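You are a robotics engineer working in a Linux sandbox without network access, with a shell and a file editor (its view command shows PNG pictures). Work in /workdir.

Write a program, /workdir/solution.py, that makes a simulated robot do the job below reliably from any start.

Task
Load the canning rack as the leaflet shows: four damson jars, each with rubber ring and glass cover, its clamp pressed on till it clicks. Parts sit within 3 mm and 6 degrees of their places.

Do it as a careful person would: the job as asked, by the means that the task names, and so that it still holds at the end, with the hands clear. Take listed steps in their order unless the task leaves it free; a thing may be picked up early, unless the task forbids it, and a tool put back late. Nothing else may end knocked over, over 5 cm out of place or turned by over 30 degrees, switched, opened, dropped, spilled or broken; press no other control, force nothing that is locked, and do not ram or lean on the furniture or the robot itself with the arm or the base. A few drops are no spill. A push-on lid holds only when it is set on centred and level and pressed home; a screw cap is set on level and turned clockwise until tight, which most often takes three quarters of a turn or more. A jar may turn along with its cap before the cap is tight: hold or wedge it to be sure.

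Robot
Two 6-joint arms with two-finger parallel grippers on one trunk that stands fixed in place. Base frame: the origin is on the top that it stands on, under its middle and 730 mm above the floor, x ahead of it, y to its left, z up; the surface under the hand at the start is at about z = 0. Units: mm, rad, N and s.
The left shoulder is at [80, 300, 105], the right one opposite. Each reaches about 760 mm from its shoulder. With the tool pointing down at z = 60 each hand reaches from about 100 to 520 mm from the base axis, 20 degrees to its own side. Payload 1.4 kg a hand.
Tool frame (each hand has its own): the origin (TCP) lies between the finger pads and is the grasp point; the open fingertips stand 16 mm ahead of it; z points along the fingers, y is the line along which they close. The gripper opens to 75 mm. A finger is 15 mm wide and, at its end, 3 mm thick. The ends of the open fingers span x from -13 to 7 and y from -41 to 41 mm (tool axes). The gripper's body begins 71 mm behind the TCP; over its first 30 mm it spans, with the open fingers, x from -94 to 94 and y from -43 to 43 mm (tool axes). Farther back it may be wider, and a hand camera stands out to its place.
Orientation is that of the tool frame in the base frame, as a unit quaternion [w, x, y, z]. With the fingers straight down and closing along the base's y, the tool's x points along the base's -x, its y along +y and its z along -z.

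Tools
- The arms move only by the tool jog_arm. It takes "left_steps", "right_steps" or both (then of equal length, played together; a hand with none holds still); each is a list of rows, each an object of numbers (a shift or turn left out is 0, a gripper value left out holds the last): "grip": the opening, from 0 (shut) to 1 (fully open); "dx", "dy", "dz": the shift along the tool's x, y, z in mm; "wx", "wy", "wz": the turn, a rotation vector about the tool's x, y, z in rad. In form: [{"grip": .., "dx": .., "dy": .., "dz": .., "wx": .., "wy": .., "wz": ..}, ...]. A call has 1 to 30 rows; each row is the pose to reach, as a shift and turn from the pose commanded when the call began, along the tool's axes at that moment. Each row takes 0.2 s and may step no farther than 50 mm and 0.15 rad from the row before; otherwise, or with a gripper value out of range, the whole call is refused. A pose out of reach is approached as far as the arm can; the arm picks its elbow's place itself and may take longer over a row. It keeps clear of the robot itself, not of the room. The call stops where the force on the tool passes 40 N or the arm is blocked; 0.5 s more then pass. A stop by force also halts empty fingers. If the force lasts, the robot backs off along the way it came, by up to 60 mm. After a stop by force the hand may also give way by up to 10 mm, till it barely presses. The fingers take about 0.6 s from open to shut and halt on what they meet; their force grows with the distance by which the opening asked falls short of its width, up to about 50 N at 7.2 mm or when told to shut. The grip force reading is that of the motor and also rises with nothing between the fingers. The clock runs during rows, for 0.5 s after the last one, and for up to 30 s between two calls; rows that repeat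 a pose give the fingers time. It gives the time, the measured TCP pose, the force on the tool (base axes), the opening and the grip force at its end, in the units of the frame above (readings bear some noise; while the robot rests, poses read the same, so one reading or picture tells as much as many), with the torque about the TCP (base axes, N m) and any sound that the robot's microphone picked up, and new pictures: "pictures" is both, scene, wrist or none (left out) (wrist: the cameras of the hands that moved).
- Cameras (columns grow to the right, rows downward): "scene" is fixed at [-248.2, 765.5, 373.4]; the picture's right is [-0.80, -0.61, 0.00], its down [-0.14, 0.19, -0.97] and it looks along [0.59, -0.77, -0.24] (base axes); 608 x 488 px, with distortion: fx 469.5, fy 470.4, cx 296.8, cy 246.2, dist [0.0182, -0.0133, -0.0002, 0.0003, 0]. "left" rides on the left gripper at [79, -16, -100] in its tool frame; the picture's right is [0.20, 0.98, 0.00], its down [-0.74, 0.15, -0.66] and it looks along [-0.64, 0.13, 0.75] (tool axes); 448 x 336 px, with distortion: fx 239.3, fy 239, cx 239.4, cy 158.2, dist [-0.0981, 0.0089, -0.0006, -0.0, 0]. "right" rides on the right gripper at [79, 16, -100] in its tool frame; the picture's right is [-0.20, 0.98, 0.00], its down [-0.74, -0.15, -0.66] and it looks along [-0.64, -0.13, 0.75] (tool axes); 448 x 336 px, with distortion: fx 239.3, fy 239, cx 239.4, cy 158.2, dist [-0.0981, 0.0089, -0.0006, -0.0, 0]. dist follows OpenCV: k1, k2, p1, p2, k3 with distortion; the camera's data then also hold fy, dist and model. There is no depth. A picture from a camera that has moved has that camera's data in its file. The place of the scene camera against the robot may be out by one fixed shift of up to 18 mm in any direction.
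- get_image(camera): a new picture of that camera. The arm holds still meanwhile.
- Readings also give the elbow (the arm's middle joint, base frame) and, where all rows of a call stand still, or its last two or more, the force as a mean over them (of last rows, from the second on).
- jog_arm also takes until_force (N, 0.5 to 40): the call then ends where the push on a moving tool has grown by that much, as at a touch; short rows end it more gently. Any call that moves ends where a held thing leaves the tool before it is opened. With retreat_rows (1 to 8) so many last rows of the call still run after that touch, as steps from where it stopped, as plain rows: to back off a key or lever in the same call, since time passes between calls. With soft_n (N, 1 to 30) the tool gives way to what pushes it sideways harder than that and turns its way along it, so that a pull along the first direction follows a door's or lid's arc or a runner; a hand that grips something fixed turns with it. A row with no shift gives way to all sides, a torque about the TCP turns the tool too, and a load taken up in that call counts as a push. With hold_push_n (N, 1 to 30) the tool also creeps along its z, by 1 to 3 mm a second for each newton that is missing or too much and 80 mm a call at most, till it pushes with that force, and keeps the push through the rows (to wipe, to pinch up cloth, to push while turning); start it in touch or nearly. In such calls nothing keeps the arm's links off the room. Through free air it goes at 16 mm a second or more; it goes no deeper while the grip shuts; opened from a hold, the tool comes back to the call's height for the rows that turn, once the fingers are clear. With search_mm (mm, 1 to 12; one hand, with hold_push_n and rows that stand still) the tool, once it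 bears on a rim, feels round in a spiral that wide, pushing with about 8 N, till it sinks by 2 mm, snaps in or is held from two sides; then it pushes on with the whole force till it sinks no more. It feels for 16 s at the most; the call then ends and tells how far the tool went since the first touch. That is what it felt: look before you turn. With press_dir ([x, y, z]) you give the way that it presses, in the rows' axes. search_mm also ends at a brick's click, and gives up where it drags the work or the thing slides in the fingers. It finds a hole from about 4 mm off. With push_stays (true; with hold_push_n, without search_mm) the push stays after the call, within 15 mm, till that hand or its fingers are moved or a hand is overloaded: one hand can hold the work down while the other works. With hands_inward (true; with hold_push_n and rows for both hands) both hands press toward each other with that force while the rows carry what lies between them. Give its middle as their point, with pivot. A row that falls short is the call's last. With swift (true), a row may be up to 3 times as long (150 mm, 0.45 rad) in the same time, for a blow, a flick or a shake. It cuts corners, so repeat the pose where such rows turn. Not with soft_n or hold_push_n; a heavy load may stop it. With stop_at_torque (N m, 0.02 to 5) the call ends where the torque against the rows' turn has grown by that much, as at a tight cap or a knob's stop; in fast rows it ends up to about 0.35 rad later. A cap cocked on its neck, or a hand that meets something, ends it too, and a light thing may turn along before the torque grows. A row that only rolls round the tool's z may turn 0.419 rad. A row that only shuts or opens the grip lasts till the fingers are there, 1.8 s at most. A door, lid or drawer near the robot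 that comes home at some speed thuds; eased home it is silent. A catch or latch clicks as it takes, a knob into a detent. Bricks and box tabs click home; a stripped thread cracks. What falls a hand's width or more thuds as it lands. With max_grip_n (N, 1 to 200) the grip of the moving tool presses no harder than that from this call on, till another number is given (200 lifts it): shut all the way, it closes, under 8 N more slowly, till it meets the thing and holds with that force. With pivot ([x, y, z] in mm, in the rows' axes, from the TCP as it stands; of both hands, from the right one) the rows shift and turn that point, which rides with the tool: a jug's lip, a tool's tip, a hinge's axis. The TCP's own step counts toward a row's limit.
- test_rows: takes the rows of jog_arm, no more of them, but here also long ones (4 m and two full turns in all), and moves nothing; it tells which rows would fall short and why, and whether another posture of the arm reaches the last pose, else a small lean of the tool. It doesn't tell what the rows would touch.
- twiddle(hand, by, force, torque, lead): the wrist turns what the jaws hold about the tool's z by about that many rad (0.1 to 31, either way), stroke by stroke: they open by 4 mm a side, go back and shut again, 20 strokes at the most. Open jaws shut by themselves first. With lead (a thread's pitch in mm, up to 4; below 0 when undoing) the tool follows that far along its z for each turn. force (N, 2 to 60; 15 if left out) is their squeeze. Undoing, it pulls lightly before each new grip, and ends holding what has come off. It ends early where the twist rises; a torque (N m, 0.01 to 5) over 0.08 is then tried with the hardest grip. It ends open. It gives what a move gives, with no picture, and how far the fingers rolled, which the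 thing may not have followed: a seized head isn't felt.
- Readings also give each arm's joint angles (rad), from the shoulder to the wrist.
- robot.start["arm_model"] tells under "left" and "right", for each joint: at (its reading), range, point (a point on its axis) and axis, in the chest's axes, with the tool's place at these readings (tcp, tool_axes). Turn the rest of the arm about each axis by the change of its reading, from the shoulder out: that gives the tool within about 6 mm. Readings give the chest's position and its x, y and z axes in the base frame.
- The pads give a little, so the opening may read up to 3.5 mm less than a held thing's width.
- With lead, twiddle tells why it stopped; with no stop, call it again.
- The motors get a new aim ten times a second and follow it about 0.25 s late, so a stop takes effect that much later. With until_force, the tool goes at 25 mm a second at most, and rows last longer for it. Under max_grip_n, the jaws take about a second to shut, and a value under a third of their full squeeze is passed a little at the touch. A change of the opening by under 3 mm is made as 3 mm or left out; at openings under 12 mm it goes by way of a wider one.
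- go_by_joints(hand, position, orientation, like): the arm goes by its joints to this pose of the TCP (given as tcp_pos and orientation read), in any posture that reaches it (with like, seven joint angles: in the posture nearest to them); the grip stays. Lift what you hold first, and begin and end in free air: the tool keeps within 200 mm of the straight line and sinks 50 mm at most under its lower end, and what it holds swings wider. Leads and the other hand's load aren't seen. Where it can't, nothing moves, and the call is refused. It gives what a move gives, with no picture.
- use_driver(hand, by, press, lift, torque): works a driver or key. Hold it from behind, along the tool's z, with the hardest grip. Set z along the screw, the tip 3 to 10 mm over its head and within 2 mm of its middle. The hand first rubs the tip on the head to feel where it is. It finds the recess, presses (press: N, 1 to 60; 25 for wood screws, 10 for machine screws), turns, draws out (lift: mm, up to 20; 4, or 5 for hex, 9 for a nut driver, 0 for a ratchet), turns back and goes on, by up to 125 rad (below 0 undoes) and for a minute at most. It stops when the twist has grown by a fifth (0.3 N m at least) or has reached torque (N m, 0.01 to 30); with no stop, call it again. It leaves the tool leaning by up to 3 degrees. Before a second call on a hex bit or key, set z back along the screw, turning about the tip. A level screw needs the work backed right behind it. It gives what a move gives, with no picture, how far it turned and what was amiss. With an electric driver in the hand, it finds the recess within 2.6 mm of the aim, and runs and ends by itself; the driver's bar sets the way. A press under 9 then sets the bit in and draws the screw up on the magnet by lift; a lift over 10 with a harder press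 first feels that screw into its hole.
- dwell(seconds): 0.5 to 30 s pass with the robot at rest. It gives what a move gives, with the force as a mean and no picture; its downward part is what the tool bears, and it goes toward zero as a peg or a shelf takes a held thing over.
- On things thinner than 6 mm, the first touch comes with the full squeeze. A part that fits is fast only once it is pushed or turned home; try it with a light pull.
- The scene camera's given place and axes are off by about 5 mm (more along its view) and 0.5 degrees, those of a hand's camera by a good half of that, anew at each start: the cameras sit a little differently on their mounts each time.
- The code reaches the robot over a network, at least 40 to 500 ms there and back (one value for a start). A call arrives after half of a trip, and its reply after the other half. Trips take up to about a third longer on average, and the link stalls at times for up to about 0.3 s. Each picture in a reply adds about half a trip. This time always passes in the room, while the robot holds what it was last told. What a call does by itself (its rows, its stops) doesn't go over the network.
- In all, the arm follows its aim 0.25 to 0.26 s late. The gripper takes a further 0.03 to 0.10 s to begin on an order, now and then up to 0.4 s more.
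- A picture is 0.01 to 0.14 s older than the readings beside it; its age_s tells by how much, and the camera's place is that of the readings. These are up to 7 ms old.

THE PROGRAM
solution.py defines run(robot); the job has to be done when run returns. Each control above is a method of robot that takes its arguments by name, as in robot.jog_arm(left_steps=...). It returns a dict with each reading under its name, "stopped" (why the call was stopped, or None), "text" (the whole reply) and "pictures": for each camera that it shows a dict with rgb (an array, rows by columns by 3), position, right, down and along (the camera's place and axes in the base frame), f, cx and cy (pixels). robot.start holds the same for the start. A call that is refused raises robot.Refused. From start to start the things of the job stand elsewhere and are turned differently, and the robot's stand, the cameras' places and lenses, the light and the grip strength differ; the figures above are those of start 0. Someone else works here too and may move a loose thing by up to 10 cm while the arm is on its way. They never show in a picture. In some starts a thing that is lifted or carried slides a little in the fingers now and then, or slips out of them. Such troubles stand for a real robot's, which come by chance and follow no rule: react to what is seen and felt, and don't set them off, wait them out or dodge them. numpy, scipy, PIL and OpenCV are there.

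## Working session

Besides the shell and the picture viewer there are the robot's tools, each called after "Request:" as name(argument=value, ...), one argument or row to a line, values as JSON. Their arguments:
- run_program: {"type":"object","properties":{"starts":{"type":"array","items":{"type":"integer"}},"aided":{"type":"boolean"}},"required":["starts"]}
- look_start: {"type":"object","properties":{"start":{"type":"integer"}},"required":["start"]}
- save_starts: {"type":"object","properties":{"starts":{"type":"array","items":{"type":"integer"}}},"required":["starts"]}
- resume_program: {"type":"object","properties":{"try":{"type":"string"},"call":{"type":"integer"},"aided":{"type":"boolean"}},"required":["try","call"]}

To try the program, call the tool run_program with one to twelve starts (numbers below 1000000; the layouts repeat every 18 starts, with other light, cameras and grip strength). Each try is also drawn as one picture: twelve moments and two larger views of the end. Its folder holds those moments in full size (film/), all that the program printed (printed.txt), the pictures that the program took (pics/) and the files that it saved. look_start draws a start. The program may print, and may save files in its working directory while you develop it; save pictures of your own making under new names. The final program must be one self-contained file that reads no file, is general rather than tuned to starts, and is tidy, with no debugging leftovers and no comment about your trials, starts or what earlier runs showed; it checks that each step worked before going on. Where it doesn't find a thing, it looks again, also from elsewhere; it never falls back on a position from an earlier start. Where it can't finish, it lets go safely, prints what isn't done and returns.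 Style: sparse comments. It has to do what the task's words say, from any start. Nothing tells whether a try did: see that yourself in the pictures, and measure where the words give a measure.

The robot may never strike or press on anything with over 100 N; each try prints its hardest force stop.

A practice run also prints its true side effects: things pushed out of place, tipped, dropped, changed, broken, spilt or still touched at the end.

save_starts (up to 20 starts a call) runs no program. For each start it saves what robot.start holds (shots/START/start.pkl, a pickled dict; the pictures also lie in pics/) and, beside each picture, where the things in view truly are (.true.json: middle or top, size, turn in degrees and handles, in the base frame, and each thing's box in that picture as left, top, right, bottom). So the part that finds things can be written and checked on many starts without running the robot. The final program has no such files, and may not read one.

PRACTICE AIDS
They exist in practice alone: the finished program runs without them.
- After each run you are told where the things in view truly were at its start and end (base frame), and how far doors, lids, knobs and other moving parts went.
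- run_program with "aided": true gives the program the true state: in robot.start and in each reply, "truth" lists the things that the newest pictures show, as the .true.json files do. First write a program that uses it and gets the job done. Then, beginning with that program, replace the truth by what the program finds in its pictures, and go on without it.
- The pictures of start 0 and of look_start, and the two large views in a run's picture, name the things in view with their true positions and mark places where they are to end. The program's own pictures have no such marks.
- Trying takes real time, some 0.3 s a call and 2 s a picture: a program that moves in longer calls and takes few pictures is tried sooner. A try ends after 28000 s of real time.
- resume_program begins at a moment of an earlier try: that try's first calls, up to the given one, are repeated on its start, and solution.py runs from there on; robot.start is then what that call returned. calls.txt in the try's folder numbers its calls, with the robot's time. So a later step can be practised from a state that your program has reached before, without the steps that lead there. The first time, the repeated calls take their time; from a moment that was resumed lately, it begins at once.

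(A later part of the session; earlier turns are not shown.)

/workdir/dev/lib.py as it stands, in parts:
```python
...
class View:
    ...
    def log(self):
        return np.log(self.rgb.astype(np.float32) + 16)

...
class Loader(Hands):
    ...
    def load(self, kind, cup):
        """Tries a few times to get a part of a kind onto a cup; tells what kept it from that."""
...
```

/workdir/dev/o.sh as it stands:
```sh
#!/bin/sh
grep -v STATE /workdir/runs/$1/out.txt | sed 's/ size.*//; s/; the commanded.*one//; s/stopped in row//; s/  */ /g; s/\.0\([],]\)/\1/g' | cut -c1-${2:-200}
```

```bash
cd /workdir && cat src/f_things.py; cat dev/aid.py
```

```text
# ---------------------------------------------------------------- the parts
# Round parts have their frame under their middle, a clamp under the middle of its back.

ORANGE = np.array([.85, -.95, .1])
PURPLE = np.array([.3, -1.3, .4])
GREEN = np.array([-1., 1., 0])
NEAR, FAR, BOTH = 1, -1, 0
FINGERTIP = 15.5


def round_outline(eye, circles, walls):
    """Outline of a turned shape seen from eye; the steps are those on going inwards."""
    parts = []
    for radius, z, side, step in circles:
        rows = along_circle(radius, z, step if eye[2] > z else -step)
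        facing = unit(rows[:, :2]) @ eye[:2] - radius
        parts.append(rows[(facing * side >= 0)])
    for radius, low, high, step in walls:
        if norm(eye[:2]) > radius + 8:
            for side in (-1, 1):
                t = np.arctan2(eye[1], eye[0]) + side * np.arccos(radius / norm(eye[:2]))
                ends = [[radius * np.cos(t), radius * np.sin(t), z] for z in (low, high)[::side]]
                parts.append(along_lines(ends, step))
    return np.concatenate(parts)


class Holds:
    """Ways to take a part: tool frames in the part's frame, with the part's width there and a cost."""

    def __init__(self, rows):
        tips, axes, self.widths, self.costs = map(np.array, zip(*rows))
        self.gaps = np.where(self.widths < 8, 10, np.minimum(self.widths + 18, OPENING))
        self.frames = frame(tips - FINGERTIP * axes[..., 2], axes)

    def picked(self, indices):
        holds = copy(self)
        holds.__dict__ = {name: values[indices] for name, values in vars(self).items()}
        return holds

    def varied(self, shallower):
        """These holds, followed by some that lean a little otherwise or go less deep."""
        changes = np.array([frame([0, 0, FINGERTIP - back], about(1, np.radians(lean))) @ frame([0, 0, -FINGERTIP])
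                            for back, lean in product((0, shallower), (0, -4, 4, -8, 8, -12, 12))])
        holds = self.picked(np.tile(np.arange(len(self.costs)), len(changes)))
        holds.frames = (self.frames @ changes[:, None]).reshape(-1, 4, 4)
        holds.costs[len(self.costs):] += 1
        return holds


class Thing:
    turns, fine_turns = (frame(R=about(2, np.arange(n) * 2 * np.pi / n)) for n in (24, 360))
    strict, decoys, reach, on_stand = .7, 1, 15, False

    def __init__(self, T):
        self.T = T
        self.cup = self.hold = self.width = None
        self.failures = 0

    @property
    def centre(self):
        return np.array([0, 0, (self.low + self.high) / 2])

    @property
    def middle(self):
        return apply(self.T, [self.centre])[0]

    @property
    def tilt(self):
        return angle_between(self.T[:3, 2], UP)

    @property
    def level(self):
        return abs(wrap(self.tilt, 90)) < 4

    @property
    def on_rack(self):
        """Whether it lies on one of the rack's jars."""
        return self.hold is None and self.middle[2] > 75

    @property
    def corners(self):
        return np.r_[circle(self.radius, self.low, 12), circle(self.radius, self.high, 12)]

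    @property
    def skin(self):
        return np.concatenate([circle(self.radius - .8, z, 24) for z in (self.low, self.centre[2], self.high)])

    def apart(self, A, B):
        """About how far (mm) it would move from one frame to another, its symmetry aside."""
        C = inv(A) @ B
        axes = [1, 0, 1] if len(self.turns) == 2 else [0, 0, 1]
        spin = np.abs(np.abs(rot(C).diagonal()) * [1, 0, 0] + rot(C).diagonal() * [0, 0, 1] - 1) @ axes
        return norm(apply(C, [self.centre])[0] - self.centre) + self.radius * np.sqrt(2 * spin)

    def outline(self, view, T):
        return self.seen_from(apply(inv(T), [pos(view.camera)])[0])

    def score(self, view, T):
        return edge_score(view, self.outline(view, T), T[None], strict=self.strict)[0]

    def solid(self):
        return Solid(self.T, self.low, self.high, self.radius)

    def resting(self, place, R):
        """Its frame when turned by R, with its middle over a point and its lowest corner on that point's level."""
        p = np.asarray(place, float) - R @ self.centre
        p[..., 2] = np.asarray(place)[..., 2] - (self.corners @ R.swapaxes(-1, -2))[..., 2].min(-1)
        return frame(p, R)


def spun(count, R, lift=0, span=360):
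    return [(about(2, np.radians(span * k / count)) @ R, lift) for k in range(count)]


def jar_holds():
    for lean in (0, 10, 20, 30):
        R = tool_axes(0, lean)
        yield [0, 0, 60] + 14 * R[:, 2], R, 57, 0
    for lean in (-135, -112, -90, -68, -55, -50, -45, -40, -35, -20, 35, 40, 45, 50, 55, 68, 90, 112, 135):
        R = tool_axes(0, lean)
        yield [0, 0, 42 if abs(lean) < 60 else 34] + 11 * R[:, 2], R, 57, .3


class Jar(Thing):
    name, low, high, radius = 'jar', 0., 70., 29.
    holds, mass, squeeze = Holds(jar_holds()), .15, 40
    sure, slack = .28, [2, .4, 2.5, .5, 4, 0]
    rests = np.r_[[np.eye(3)], about(2, np.arange(8) * np.pi / 4) @ about(1, np.radians(88))]
    postures, leans = spun(1, np.eye(3)) + spun(30, rests[1]), (14,)
    usual_level, faint, likely = 45., .03, .25
    seat, sunk, standoff, plain, allowed = 0., CUP_HEIGHT, 6., .3, (3.5, 2, 4)

    def seen_from(self, eye):
        slant = angle_between(eye - [0, 0, 50], UP)
        circles = []
        if slant > 32:
            circles += [(27.3, 58, NEAR, -PURPLE * np.sign(eye[2] - 58))]
        if slant > 38:
            circles += [(26.2, 1.4, NEAR if eye[2] > 1 else FAR, PURPLE)]
        if slant < 68:
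            circles += [(19.2, 70, NEAR, PURPLE), (19.9, 61.5, FAR, PURPLE), (26.8, 58, FAR, PURPLE)]
        return round_outline(eye, circles, [(26.2, 4, 56, PURPLE)] * int(slant > 38))

    def score(self, view, T):
        """With the faint glass of the flange, which tells the mouth from the bottom."""
        eye = apply(inv(T), [pos(view.camera)])[0]
        side = FAR if eye[2] > 65 else NEAR
        glass = round_outline(eye, [(29, 65, side, GREEN)] + [(22, 70, side, GREEN)] * int(eye[2] > 20), [(29, 58, 65, GREEN)])
        return super().score(view, T) + .7 * edge_score(view, glass, T[None])[0]


def ring_holds():
    for lean, outer in product((0, 12, 24, 34), (-1, 1)):
        yield [0, 25.75 * outer, -2 + lean / 17], tool_axes(0, lean), 5.5, lean / 30
    for lean, outer in product((0, 10, 20), (-1, 1)):
        yield [0, 25.75 * outer, .1 + lean / 9], tool_axes(0, lean), 5.5, 4 + lean / 10


class Ring(Thing):
    name, low, high, radius = 'ring', 0., 2.5, 28.5
    holds, mass, squeeze = Holds(ring_holds()), 0, 12
    sure, slack = .33, [2.5, 1, 2, 7, 8, 7]
    rests = about(1, np.array([0.]))
    postures, leans = spun(1, rests[0]) + spun(1, rests[0], 14) + spun(8, about(1, .24)) + spun(12, about(1, .49)), ()
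    usual_level, faint, likely = 22., .004, .35
    seat, sunk, standoff, plain, allowed = 65., 0., 4., .4, (3.3, 1.2, 3)

    @property
    def on_stand(self):
        return self.tilt < 12 and 23 < self.middle[2] < 32

    def resting(self, place, R):
        return shifted(super().resting(place, R), 2.5 * UP)

    def seen_from(self, eye):
        under, over = (0, 2.5) if eye[2] > 1 else (2.5, 0)
        return round_outline(eye, [(28.5, under, NEAR, ORANGE), (28.5, over, FAR, ORANGE),
                                   (23, over, NEAR, -ORANGE), (23, under, FAR, -ORANGE)], [])


def cover_holds():
    for lean in (0, 10, 20, 30, 40):
        R = tool_axes(0, lean)
        yield [0, 0, 6] + (4.5 - lean / 10) * R[:, 2], R, 57.5, lean / 60


class Cover(Thing):
    name, low, high, radius = 'cover', 0., 11., 29.
    holds, mass, squeeze = Holds(cover_holds()), .04, 30
    sure, slack = .3, [2, .4, 2, 1, 4, 0]
    rests = about(1, np.array([0.]))
    postures, leans = spun(1, rests[0]) + spun(1, rests[0], 11) + spun(8, about(1, .3)), ()
    usual_level, faint, likely = 26., .003, .25
    seat, sunk, standoff, plain, allowed = 67., 2.5, 5.5, .42, (3.3, 1, 4)

    def seen_from(self, eye):
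        under, over = (0, 10) if eye[2] > 5 else (10, 0)
        if self.on_rack:
            return round_outline(eye, [(29, 9.3, FAR, GREEN)], [])
        return round_outline(eye, [(29, under, NEAR, GREEN), (29, over, FAR, GREEN)], [(29, 1, 9, GREEN)])


def clamp_sheets():
    side = np.array([[32.5, -23.5], [30.3, -19], [30.7, .6]])
    side = np.r_[side, side[::-1] * [-1, 1]]
    sheets = [[[a[0], -7, a[1]], [a[0], 7, a[1]], [b[0], 7, b[1]], [b[0], -7, b[1]]] for a, b in zip(side, side[1:])]
    sheets += [[[28.2, y, .6], [23.3, y, 9.5], [-23.3, y, 9.5], [-28.2, y, .6]] for y in (-6.6, 6.6)]
    edges = [along_lines([[x, y, z] for x, z in side], spacing=2) for y in (-7, 7)]
    edges += [along_lines(sheet, spacing=2) for sheet in sheets[5:]]
    edges += [along_lines([[x, -7, z], [x, 7, z]], spacing=2) for x, z in side[[0, 2, 3, 5]]]
    return np.array(sheets, float), np.concatenate(edges)


def clamp_holds():
    for size, side in product((0, 12, 24, 36, 54, 70, 90, 110, 126, 132, 138, 144, 160, 180), (-1, 1)):
        if side > 0 or size % 180:
            R = tool_axes(90, side * size)
            yield [0, 0, -9] + 4 * abs(np.cos(np.radians(2 * size))) * R[:, 2], R, 63, .3
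    for size in (-126, -110, -90, -70, -54, 54, 70, 90, 110, 126):
        R = tool_axes(90, size)
        yield [0, 0, -9] + (4 * abs(np.cos(np.radians(2 * size))) - 4) * R[:, 2], R, 63, 3
    for size, side in product((38, 42, 46, 52), (-1, 1)):
        yield [0, 0, -4.5], tool_axes(90, side * size), 63, .5
    for lean in (-24, -12, 0, 12, 24, 36):
        R = tool_axes(0, lean)
        yield [0, 0, 2 + abs(lean) / 10], R, 14, 0
    for lean, side in product((-36, -24, 0, 12, 24, 36, 44), (-1, 1)):
        R = about(0, side * np.pi / 2) @ tool_axes(0, lean)
        yield [0, 0, 4.8] + 4 * abs(np.cos(np.radians(2 * lean))) * R[:, 2], R, 10, 1


class Clamp(Thing):
    name, low, high, radius = 'clamp', -23.5, 9.5, 33.
    holds, mass, squeeze = Holds(clamp_holds()), 0, 35
    sure, slack = .3, [2, .5, 2, 1, 2, 1]
    turns = fine_turns = frame(R=about(2, np.array([0, np.pi])))
    rests = np.array([R for R, _ in spun(6, np.eye(3), 0, 180) + spun(12, about(0, np.pi / 2)) + spun(4, about(0, np.pi), 0, 180)])
    postures = spun(30, about(0, np.pi / 2)) + spun(15, np.eye(3), 0, 180) + spun(15, about(0, np.pi), 0, 180)
    leans, strict, decoys, reach = (13, 26), 1.6, 6, 24
    usual_level, faint, likely = 18., .01, .25
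    seat, sunk, standoff, plain, allowed = 77., 23.5, 9., .3, (4.5, 3, 7)
    sheets, edges = clamp_sheets()
    skin = edges[::2, :3]
    corners = np.array([[x * s, y, z] for x, z in ((32.7, -23.5), (31.2, 1.2), (23.3, 9.5)) for s in (-1, 1) for y in (-7, 7)])

    def seen_from(self, eye):
        points = self.edges[:, :3]
        rays = unit(eye - points)
        normals = unit(np.cross(self.sheets[:, 1] - self.sheets[:, 0], self.sheets[:, 2] - self.sheets[:, 1]))
        far = np.sum((self.sheets[:, 0] - points[:, None]) * normals, -1) / (rays @ normals.T + 1e-9)
        hits = points[:, None] + far[..., None] * rays[:, None]
        inwards = unit(np.cross(normals[:, None], np.roll(self.sheets, -1, 1) - self.sheets))
        inside = np.all(np.sum((hits[:, :, None] - self.sheets) * inwards, -1) > -.5, -1)
        return self.edges[~np.any(inside & (far > 2), 1) & (norm(np.cross(rays, self.edges[:, 3:6])) > .3)]

    def solid(self):
        return Solid(self.T, self.low, self.high, 0, (32.5, 7))


class Tr:
    def __init__(s,t):
        s.t=t;s.name=t['name'];s.c=np.array(t['centre'],float)
    def solid(s):
        if 'jar' in s.name and 'cover' not in s.name: return Solid(frame(s.c),-40,36,30 if s.t['tilt']<5 else 45)
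        return Solid(frame(s.c),-30,15 if 'clamp' in s.name else 5,36 if 'clamp' in s.name else 29)
def alltruth():
    out={}
    for name,kw,d in REC:
        for t in d.get('truth') or []:
            if t['name'] in('damson jar','rubber sealing ring','glass jar cover','spring clamp'): out[t['name'],tuple(np.round(np.array(t['centre'])/8))]=t
    return [Tr(t) for t in out.values()]
def near(robot,name,p):
    L=[t for t in robot.truth if t['name']==name];t=min(L,key=lambda t:norm(np.array(t['centre'])-p));return t
def tt(t): return f"{t['centre']} tilt {t['tilt']} yaw {t['yaw']} z {t['foot_top_z']} size {t['size']}"
def keep(B):
    say('STATE',repr([[np.round(a.offsets,5).tolist(),np.round(a.mount,5).tolist(),np.round(a.command,5).tolist(),np.round(a.base,6).tolist()] for a in B.arms]+[np.round(B.rack,5).tolist()]))

def heading(A,p): return np.degrees(np.arctan2(p[1]-300*A.sign,p[0]-60))
def restore(B,S):
    for a,s in zip(B.arms,S):
        a.offsets,a.mount,a.command,a.base=map(np.array,s);a.doubt=.3
    B.rack=np.array(S[2]);B.surveyed=True
def snap(robot,A,name,tag=''):
    v=A.look();t=near(robot,name,pos(A.pose));say(tag,'tcp',pos(A.pose),'gap',A.gap,'F',A.force,tt(t),A.sounds);A.sounds='';return t
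def goto(B,A,G,skip=(),held=None):
    a=A.solve(G)
    if A.room(a)<0: raise Trouble(f'no ik {np.degrees(a)}')
    B.travel(A,a,Space(A,B.solids(skip),B.other(A),held=held));A.settle(G)
def rackerr(B,A):
    T=sight_rack(A.look(),B.rack);return B.rack if T is None else T
def closeups(B,A,p,n=4,dist=(125,150),slant=65):
    ch=B.vantages(A,p,dist,slant,(30,20),6000,10)
    cams=pos(forward(A.base,ch)@A.mount);pk=[int(np.argmax(cams[:,2]))]
    while len(pk)<n: pk.append(int(np.argmax(norm(cams[:,None]-cams[pk]).min(1))))
    for k in pk: B.look_from(A,[ch[k]])
NAMES={'jar':'damson jar','ring':'rubber sealing ring','cover':'glass jar cover','clamp':'spring clamp'}
def TRUTH(thing,arm,look=0,own=0):
    if not arm.robot.truth: return ''
    if look: arm.look()
    L=[t for t in arm.robot.truth if t['name']==NAMES[thing.name]]
    if not L: return 'TRUE none'
    t=min(L,key=lambda t:norm(np.array(t['centre'])-(thing.middle if own else pos(arm.pose))));return f"TRUE {t['centre']} t{t['tilt']} y{t['yaw']}"
def at(B,K,c,R=np.eye(3)):
    t=K(None);t.T=frame(np.array(c,float)-R@t.centre,R);B.things.append(t);return t
def furnish(B,rx,ry):
    for x,y in product((-85,15),(-190,-285)): at(B,Ring,[rx+x,ry+y,27.25]);B.fixtures.append(Solid(frame([rx+x,ry+y,0]),12,31,21.3))
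    for x,y in (-85,395),(15,395),(115,295),(115,195): at(B,Cover,[rx+x,ry+y,28.5]);B.fixtures.append(Solid(frame([rx+x,ry+y,0]),12,26,19))
def of(B,K): return [t for t in B.things if type(t) is K]
def lying(yaw,s=1): return about(2,np.radians(yaw))@about(0,-s*np.pi/2)

def keep(B):
    d=dict(arms=[{k:getattr(a,k) for k in ('offsets','shift','mount','command','base','tint','play','doubt','barred')} for a in B.arms],rack=B.rack,
           things=[(type(t).__name__,{k:(('ref',B.things.index(v)) if isinstance(v,Thing) else v) for k,v in t.__dict__.items() if k!='holds'}) for t in B.things],fix=[f.__dict__ for f in B.fixtures],extra=getattr(B,'extra',None))
    note('state',data=pickle.dumps(d));say('KEPT')
def restore2(B,S):
    import base64;d=pickle.loads(base64.b64decode(S));B.rack=d['rack'];B.unknown_height=0.;B.extra=d['extra']
    for a,s in zip(B.arms,d['arms']): a.__dict__.update(s)
    B.things=[globals()[k](None) for k,_ in d['things']]
    for t,(_,s) in zip(B.things,d['things']): t.__dict__.update({k:(B.things[v[1]] if isinstance(v,tuple) and v and v[0]=='ref' else v) for k,v in s.items()})
    B.fixtures=[]
    for s in d['fix']: f=Solid(frame(),0,1);f.__dict__.update(s);B.fixtures.append(f)
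def cupaim(B,cup):
    def f(view,goal):
        T=track_rack(view,B.rack);say('rack',None if T is None else pos(T)-pos(B.rack))
        return goal if T is None else shifted(goal,apply(T,[cup])[0]-apply(B.rack,[cup])[0])
    return f
```

```bash
cd /workdir && dev/o.sh 033_start53 260 | awk '/--- clamp/ {f=1} f' | grep -v KEPT | head -70
```

```text
[973] --- clamp [ 432.77 -460.94 19.32] right hold 11 lean 0.0 stop (array([ 281.73, -508.51, 19. ]), np.float64(90.0))
[977] locate clamp 0.72 moved [-0.42 0.33 0.04] to [ 430.61 -453.83 19.36]
[982] shut 64.1 off [-0.43 0.33 -0.2 ] [-0.29 -0.04 0.24] TRUE [433, -460, 19] t90 y-166.0
[987] in hand 0.64 [1.2 0.05 1.06] [-0.17 -0.48 0.2 ] gap 64.1 at [ 288.58 -503.87 41.5 ] TRUE [288, -503, 41] t90 y-60.0
[993] entry True [ 0.06 -0.15 -0.84] want [ 281.73 -508.51 19. ] TRUE [288, -506, 22] t91 y-59.0
[995] down [ 0.56 -0.52 0.49] [-1.9 0.8 2.4] TRUE [288, -505, 19] t90 y-59.0
[997] --- clamp [ 287.79 -505.01 19. ] right hold 43 lean 38.0 stop (array([256.86, 64.94, 35.5 ]), np.float64(0.0))
[999] locate clamp 0.73 moved [-0.42 -0.65 0. ] to [ 281.31 -509.16 19. ]
[1003] shut 62.6 off [-0.4 -0.23 -0.37] [ 0.22 0.01 -0.22] TRUE [287, -504, 19] t90 y-59.0
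[1007] in hand 0.79 [-0.29 0.02 0.35] [ 0.05 -0.13 -0.21] gap 62.6 at [254.94 65.47 48.22] TRUE [255, 64, 48] t1 y150.0
[1017] entry True [0.49 0.06 0.14] want [256.86 64.94 35.5 ] TRUE [258, 64, 33] t1 y149.0
[1019] down [0.54 0.19 0.23] [-2.1 -1.4 3.4] TRUE [257, 64, 29] t0 y149.0
[1021] --- clamp [256.86 64.94 28.5 ] right hold 4 lean 24.0 stop None
[1025] locate clamp 0.77 moved [-0.05 -0.32 0.09] to [256.81 64.62 35.59]
[1034] shut 62.8 off [-0.03 0.22 -0.18] [-0.24 -0.06 -0.04] TRUE [257, 65, 29] t0 y149.0
[1039] in hand 0.73 [-0.34 0.08 0.71] [ 0.07 0.22 -0.17] gap 62.8 at [430.67 -46.12 136.52] TRUE [430, -46, 136] t0 y89.0
[1044] entry True [ 0.09 0.27 -0.37] want [429.6 -48.17 94.76] TRUE [429, -47, 114] t0 y90.0
[1047] down [0.79 0.32 3.2 ] [1.6 1.3 6.5] TRUE [430, -47, 91] t0 y89.0
[1049] press 12.0 [ 1.7 0.3 13.9] None TRUE [430, -47, 91] t0 y89.0
[1052] press 20.0 [ 0.8 0. 20.3] None TRUE [429, -47, 90] t2 y89.0
[1055] press 27.0 [ 1.4 0.8 23.4] None TRUE [428, -47, 90] t3 y89.0
[1058] press 34.0 [ 1.9 2.4 30.1] None TRUE [429, -48, 89] t3 y89.0
[1062] in hand 0.77 [2. 0.05 2.83] [-0.09 -0.37 -0.05] gap 62.8 at [429.76 -49.39 136.28] TRUE [428, -50, 135] t3 y89.0
[1071] entry True [ 0.29 -0.05 -0.95] want [430.23 -46.83 95.14] TRUE [429, -47, 114] t1 y90.0
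[1074] down [0.68 0.51 1.64] [2.7 2.2 1.7] TRUE [430, -46, 89] t1 y90.0
[1076] press 12.0 [-2.7 -0.4 9.3] None TRUE [430, -47, 89] t1 y89.0
[1079] press 20.0 [-0.3 -1. 20.3] None TRUE [429, -47, 88] t0 y89.0
[1082] press 27.0 [-0.5 -2.1 21.8] None TRUE [429, -47, 88] t0 y89.0
[1085] press 34.0 [-0.9 -1.8 28.5] None TRUE [429, -47, 88] t0 y89.0
[1090] in hand 0.79 [-0.28 0.03 0.49] [ 0.14 0.46 -0.17] gap 62.8 at [429.16 -46.69 132.8 ] TRUE [428, -47, 131] t0 y90.0
[1104] entry False [-0.58 -0. 0.32] want [430.48 -47.2 95.41] TRUE [429, -47, 115] t1 y90.0
[1107] down [-0.86 0.32 0.61] [-0.2 0.5 2.1] TRUE [429, -47, 88] t0 y90.0
[1109] press 12.0 [ 0.1 1.4 10.9] None TRUE [429, -47, 88] t0 y90.0
[1112] press 20.0 [-1.3 -1. 15.8] None TRUE [428, -47, 88] t0 y89.0
[1115] press 27.0 [-1.6 -1.3 22.9] None TRUE [428, -47, 88] t0 y89.0
[1118] press 34.0 [-1.2 -2.2 26.7] None TRUE [428, -47, 88] t0 y89.0
[1120] TROUBLE Trouble('the clamp did not go home')
[1124] in hand 0.75 [-0.06 -0.03 -0.52] [ 0.13 -1.13 -0.16] gap 62.8 at [322.18 99. 81.85] TRUE [323, 97, 83] t2 y149.0
[1126] entry False [16.82 8.73 49.46] want [316.79 110.03 35.5 ] TRUE [333, 118, 86] t19 y149.0
[1127] down [17.25 9.49 53.96] [-2.7 -2.9 12.1] TRUE [334, 118, 86] t19 y149.0
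[1133] in hand 0.51 [1.57 0.15 1.84] [-0.04 -0.02 -0.09] gap 62.8 at [ 388.02 -498.85 65.09] TRUE [392, -498, 66] t63 y61.0
[1135] entry False [15.48 -8.27 8.18] want [ 362.79 -504.89 35.5 ] TRUE [380, -512, 41] t88 y60.0
[1136] down [16.45 -8.94 12.66] [ 4.5 4.3 12. ] TRUE [380, -512, 41] t88 y60.0
[1142] in hand 0.55 [0.88 0.15 1.07] [-0.42 -0.17 0.29] gap 63.0 at [ 495.59 -252.01 44.54] TRUE [495, -251, 42] t97 y90.0
[1145] entry False [0.48 1.1 7.95] want [ 497.38 -249.67 35.5 ] TRUE [498, -248, 40] t99 y90.0
[1146] down [ 1.44 1.24 12.44] [-2.7 -1.1 11.1] TRUE [498, -248, 40] t99 y90.0
[1158] inspect clamp 3 0.21 0.18 [ 475.9 -252.96 28.47] 0.0 TRUE [494, -246, 40] t100 y91.0
[1164] inspect clamp 6 0.19 0.18 [ 496.13 -244.55 28.44] 0.0 TRUE [494, -246, 40] t100 y91.0
[1164] GONE clamp [ 495.87 -246.97 41.98]
[1255] found clamp 0.19 [ 491.49 -244.76 28.17] 0.01
[1261] inspect clamp 3 0.06 -0.01 [ 506.05 -245.87 28.5 ] 0.0 TRUE [486, -270, 41] t88 y106.0
[1267] inspect clamp 6 0.01 -0.02 [ 506.19 -245.84 28.46] 0.0 TRUE [491, -278, 42] t89 y93.0
[1273] inspect clamp 3 0.41 0.24 [ 515.86 -525.56 19.65] 89.99 TRUE [516, -524, 19] t90 y-114.0
[1273] --- clamp [ 515.86 -525.56 19.65] right hold 40 lean 43.99 stop (array([ 287.79, -505.01, 35.5 ]), np.float64(0.0))
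[1276] locate clamp 0.64 moved [0.48 0.91 0.14] to [ 509.9 -521.91 19.79]
[1288] shut 62.6 off [-0.64 -0.02 -0.03] [ 0.15 -0.09 -0.55] TRUE [516, -524, 19] t90 y-114.0
[1292] SLID 0.52 0.7
[1292] in hand 0.7 [0.84 0.04 0.62] [ 0.22 -4.68 -0.28] gap 62.6 at [ 287.55 -502.93 50.69] TRUE [287, -503, 49] t0 y120.0
[1295] in hand 0.73 [-0.1 0.04 -0.05] [ 0.18 0.14 -0.26] gap 62.6 at [ 287.52 -503.86 50.97] TRUE [287, -504, 49] t4 y119.0
[1298] entry True [ 0.03 0.36 -0.05] want [ 287.79 -505.01 35.5 ] TRUE [288, -506, 31] t5 y120.0
[1300] down [0.35 0.17 2.06] [-1.1 0.3 4. ] TRUE [287, -505, 29] t4 y120.0
[1302] --- clamp [ 287.79 -505.01 28.5 ] right hold 48 lean 24.0 stop None
[1305] locate clamp 0.7 moved [-1.22 -3.87 0.09] to [ 286.57 -508.89 35.59]
[1310] shut 13.1 off [0.34 0.1 0.26] [-0.13 0.07 -0.26] TRUE [286, -506, 29] t0 y121.0
[1314] in hand 0.71 [1.12 0.12 1.57] [-0.01 0.13 0.27] gap 13.1 at [429.14 -48.04 136.65] TRUE [428, -50, 137] t0 y-90.0
[1328] entry False [-1.76 -0.41 -1.47] want [430.36 -47.12 94.57] TRUE [429, -49, 114] t0 y-91.0
[1331] down [2.34 2.07 0.86] [4.1 2.3 1.6] TRUE [433, -47, 89] t1 y-90.0
[1333] press 12.0 [-2.3 -0.8 -0.3] None TRUE [416, -64, 57] t7 y-90.0
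[1336] press 20.0 [ 0. -0.8 5.4] None TRUE [410, -75, 40] t11 y-90.0
[1339] press 27.0 [ 2.4 -0.1 8.5] None TRUE [409, -82, 36] t7 y-92.0
```

```bash
cd /workdir && dev/o.sh 033_start48 260 | awk '/--- clamp/ {f=1} f' | grep -v KEPT | grep -E 'in hand|entry|down|press|check|TROUB|---' | head -60
```

```text
[1023] --- clamp [ 460.83 -325.98 19.1 ] right hold 11 lean 0.0 stop (array([ 282.02, -360.79, 19. ]), np.float64(90.0))
[1045] in hand 0.81 [ 0.83 -0.01 0.3 ] [ 0.09 4.86 -0.03] gap 63.9 at [ 284.07 -352.96 40.91] TRUE [284, -354, 41] t90 y-29.0
[1047] in hand 0.83 [-0.02 -0.02 0.02] [ 0.09 0.04 -0. ] gap 63.9 at [ 284.71 -354.35 40.47] TRUE [285, -355, 40] t85 y-30.0
[1058] entry True [ 0.43 -0.26 -0.58] want [ 282.02 -360.79 19. ] TRUE [288, -355, 23] t85 y-29.0
[1060] down [ 1.15 -0.27 1.13] [-2. 0.8 5.3] TRUE [287, -356, 20] t85 y-29.0
[1062] --- clamp [ 285.52 -354.73 19. ] right hold 43 lean 38.0 stop (array([318.21, 260.13, 35.5 ]), np.float64(0.0))
[1077] in hand 0.71 [ 0.13 -0. 0.11] [-0.12 0. 0.14] gap 62.7 at [317.52 263.22 54.66] TRUE [316, 263, 54] t0 y120.0
[1084] entry True [ 0.14 0.3 -1.16] want [318.21 260.13 35.5 ] TRUE [317, 260, 31] t0 y120.0
[1086] down [0.17 0.52 1.77] [-0.3 -1.2 1.4] TRUE [317, 260, 30] t0 y120.0
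[1088] --- clamp [318.21 260.13 28.5 ] left hold 2 lean 12.0 stop None
[1104] in hand 0.76 [ 0.33 0.07 -0.43] [-0.04 -1.3 0.05] gap 62.8 at [432.04 101.93 136.47] TRUE [430, 101, 138] t1 y90.0
[1118] entry False [-0.63 0.3 -1.34] want [429.52 103.09 94.61] TRUE [426, 103, 115] t2 y90.0
[1121] down [-1.03 -0.49 -0.57] [ 1.5 -1.4 3.2] TRUE [426, 102, 88] t1 y90.0
[1123] press 12.0 [ 0.8 0. 12.1] None TRUE [426, 102, 88] t1 y90.0
[1126] press 20.0 [ 1.2 0.8 19.2] None TRUE [426, 102, 88] t1 y90.0
[1129] press 27.0 [-0.3 1.7 24.3] None TRUE [425, 102, 88] t0 y90.0
[1132] press 34.0 [-1.5 1.8 29.1] None TRUE [425, 102, 88] t0 y90.0
[1136] in hand 0.79 [0.21 0.03 0. ] [-0.05 -0.99 0.12] gap 62.8 at [429.29 101.97 135.69] TRUE [428, 103, 138] t1 y90.0
[1140] entry True [-0.23 -0.35 -0.74] want [429.56 100.78 94.21] TRUE [427, 100, 115] t2 y90.0
[1143] down [ 0.43 -0.02 0.71] [ 3.3 -2.5 2. ] TRUE [427, 101, 88] t2 y90.0
[1145] press 12.0 [ 0.8 1.3 11.2] None TRUE [427, 100, 88] t2 y90.0
[1148] press 20.0 [-0.2 0.8 18.4] None TRUE [427, 100, 88] t1 y90.0
[1151] press 27.0 [-1.1 1.6 24.2] None TRUE [427, 100, 88] t0 y90.0
[1154] press 34.0 [-1.3 1.2 28.9] None TRUE [427, 100, 88] t0 y90.0
[1158] in hand 0.78 [ 0.51 0.07 -0.11] [ 0. -1.04 0.03] gap 62.8 at [430.66 101.19 134.91] TRUE [428, 101, 137] t1 y90.0
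[1163] entry True [-0.08 -0.19 -0.48] want [430.08 102.45 94.32] TRUE [427, 102, 116] t2 y90.0
[1166] down [-0.85 0.03 0.13] [ 3. -1.5 2.2] TRUE [426, 102, 88] t2 y90.0
[1168] press 12.0 [ 0.7 -0.5 13.5] None TRUE [426, 102, 88] t2 y90.0
[1171] press 20.0 [ 1.8 -0.8 20.8] None TRUE [425, 102, 88] t0 y90.0
[1174] press 27.0 [ 1.1 0.6 24.9] None TRUE [425, 103, 88] t0 y90.0
[1177] press 34.0 [-0.4 0.5 30.7] None TRUE [425, 103, 88] t0 y90.0
[1179] TROUBLE Trouble('the clamp did not go home')
[1182] in hand 0.76 [ 0.18 -0.19 1.42] [ 0.08 -0.45 0.12] gap 62.8 at [394.59 275.2 51.47] TRUE [392, 274, 52] t0 y90.0
[1189] entry True [ 0.04 -0.47 -0.72] want [393.28 274.8 35.5 ] TRUE [391, 273, 32] t1 y90.0
[1191] down [ 0.08 -0.38 -0.94] [-2.1 -0.1 2.3] TRUE [390, 273, 29] t0 y90.0
[1251] --- clamp [ 474.12 -237.65 19.6 ] right hold 43 lean 37.99 stop (array([288.34, 290.26, 35.5 ]), np.float64(0.0))
[1261] TROUBLE Trouble('the hand met something')
[1280] --- clamp [ 204.46 -251.93 19.14] right hold 10 lean 32.59 stop (array([ 285.52, -361.73, 19. ]), np.float64(90.0))
[1294] in hand 0.85 [-0.02 -0.06 -0.34] [-0.22 0.2 0.3 ] gap 62.8 at [ 284.67 -352.97 40.48] TRUE [286, -353, 39] t89 y1.0
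[1301] entry True [ 0.43 0.19 -0.5 ] want [ 285.52 -361.73 19. ] TRUE [289, -356, 21] t88 y1.0
[1303] down [1.96 0.43 2.15] [-2.2 -1. 5.3] TRUE [288, -355, 20] t89 y0.0
[1305] --- clamp [ 285.52 -354.73 19. ] right hold 43 lean 38.0 stop (array([288.34, 290.26, 35.5 ]), np.float64(0.0))
[1317] in hand 0.78 [-0.72 0.01 0.3 ] [-0. -0.13 -0.12] gap 62.5 at [288.48 290.57 52.71] TRUE [285, 290, 52] t1 y150.0
[1321] entry True [ 0.2 0.14 -1.08] want [288.34 290.26 35.5 ] TRUE [287, 290, 32] t0 y150.0
[1323] down [ 0.21 0.24 -0.18] [-1.5 -2.6 1.4] TRUE [287, 290, 29] t0 y150.0
[1325] --- clamp [288.34 290.26 28.5 ] left hold 6 lean 36.0 stop None
[1345] in hand 0.82 [0.68 0.01 0.51] [-0.22 -1.17 0.24] gap 62.8 at [431.19 101.3 136.31] TRUE [430, 101, 136] t1 y90.0
[1359] entry False [ 0.47 -0.48 -0.13] want [430.12 102.24 95. ] TRUE [429, 101, 115] t2 y90.0
[1362] down [ 1.31 -1.23 1.77] [ 0.2 -0.3 4.6] TRUE [430, 101, 90] t2 y90.0
[1364] press 12.0 [ 0.8 0.7 13.6] None TRUE [430, 101, 89] t1 y90.0
[1367] press 20.0 [-0.5 0.8 20.2] None TRUE [430, 101, 89] t1 y90.0
[1370] press 27.0 [ 1.5 -1. 25.2] None heard: snap TRUE [430, 101, 88] t1 y90.0
[1379] check clamp [ 0.13 -1.35 -0.02] 1.67 0.7 TRUE [430, 101, 88] t0 y90.0
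[1385] --- clamp [391.49 274.85 28.63] left hold 4 lean 24.0 stop None
[1397] in hand 0.8 [ 0.91 -0.05 0.5 ] [ 0.19 0.01 -0.27] gap 62.8 at [432.13 -2.13 136.62] TRUE [431, -4, 136] t0 y89.0
[1402] entry True [0.26 0.26 1.06] want [430.68 -0.47 94.83] TRUE [431, -1, 115] t1 y90.0
[1405] down [ 0.73 -1.11 3.57] [ 3.1 -3.2 3.2] TRUE [431, -2, 90] t1 y89.0
[1407] press 12.0 [ 1.3 -1. 12.3] None TRUE [430, -2, 88] t0 y89.0
[1410] press 20.0 [-0.2 0. 18.5] None TRUE [430, -1, 88] t0 y89.0
[1413] press 27.0 [ 0. -1.4 25.6] None TRUE [430, -1, 88] t0 y89.0
```

```bash
cd /workdir && cat dev/rec.py; ls runs | tail -12 | tr '\n' ' '; python3 - <<'E'
import pickle
L=pickle.load(open('runs/033_start53/log.pkl','rb'))
print(type(L),len(L))
R=L if isinstance(L,list) else L
for i in (1047,1048,1049,1050):
    n,kw,d=R[i]; print(i,n,{k:v for k,v in kw.items() if 'steps' not in k},list(d.keys()))
n,kw,d=R[1048]
for t in d.get('truth') or []: print(t)
E
```

```text
# ---- dev recorder
import pickle, sys, time, traceback
np.set_printoptions(precision=2, suppress=True, linewidth=200)
REC = []
class Rec:
    def __init__(s, robot):
        s.r = robot; s.start = robot.start; s.Refused = robot.Refused; s.truth = robot.start.get('truth'); s.n = 0
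        REC.append(('start', {}, s.slim(robot.start)))
    def slim(s, d):
        d = dict(d)
        d['pictures'] = {c: dict(p, rgb=cv2.imencode('.png', np.asarray(p['rgb']))[1]) for c, p in (d.get('pictures') or {}).items()}
        return d
    def __getattr__(s, name):
        def call(**kw):
            d = getattr(s.r, name)(**kw); s.n += 1
            REC.append((name, kw, s.slim(d)))
            if d.get('truth'): s.truth = d['truth']
            return d
        return call
NOTES = []
def note(tag, **kw):
    NOTES.append((len(REC) - 1, tag, kw))
OUT = []
def say(*a):
    OUT.append(f'[{len(REC)-1}] ' + ' '.join(str(np.round(x, 2)) if isinstance(x, (float, np.floating)) else str(x) for x in a))
_init = View.__init__
def _vinit(self, picture, arm):
    _init(self, picture, arm); self.n = len(REC) - 1
    note('view', side=arm.side, unc=self.uncorrected, offsets=arm.offsets.copy(), shift=arm.shift.copy(), mount=arm.mount.copy(), base=arm.base.copy(), gap=arm.gap)
View.__init__ = _vinit
_run = run
def run(robot):
    t0 = time.process_time()
    try: _run(Rec(robot))
    except Exception:
        OUT.append(traceback.format_exc()); print(traceback.format_exc()[-900:])
    OUT.append(f'cpu {time.process_time()-t0:.0f}')
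    pickle.dump((REC, NOTES), open('log.pkl', 'wb')); open('out.txt', 'w').write('\n'.join(OUT) + '\n')
033_start39 033_start41 033_start42 033_start44 033_start45 033_start46 033_start47 033_start48 033_start50 033_start51 033_start52 033_start53 <class 'tuple'> 2Traceback (most recent call last):
  File "<stdin>", line 6, in <module>
IndexError: tuple index out of range
```

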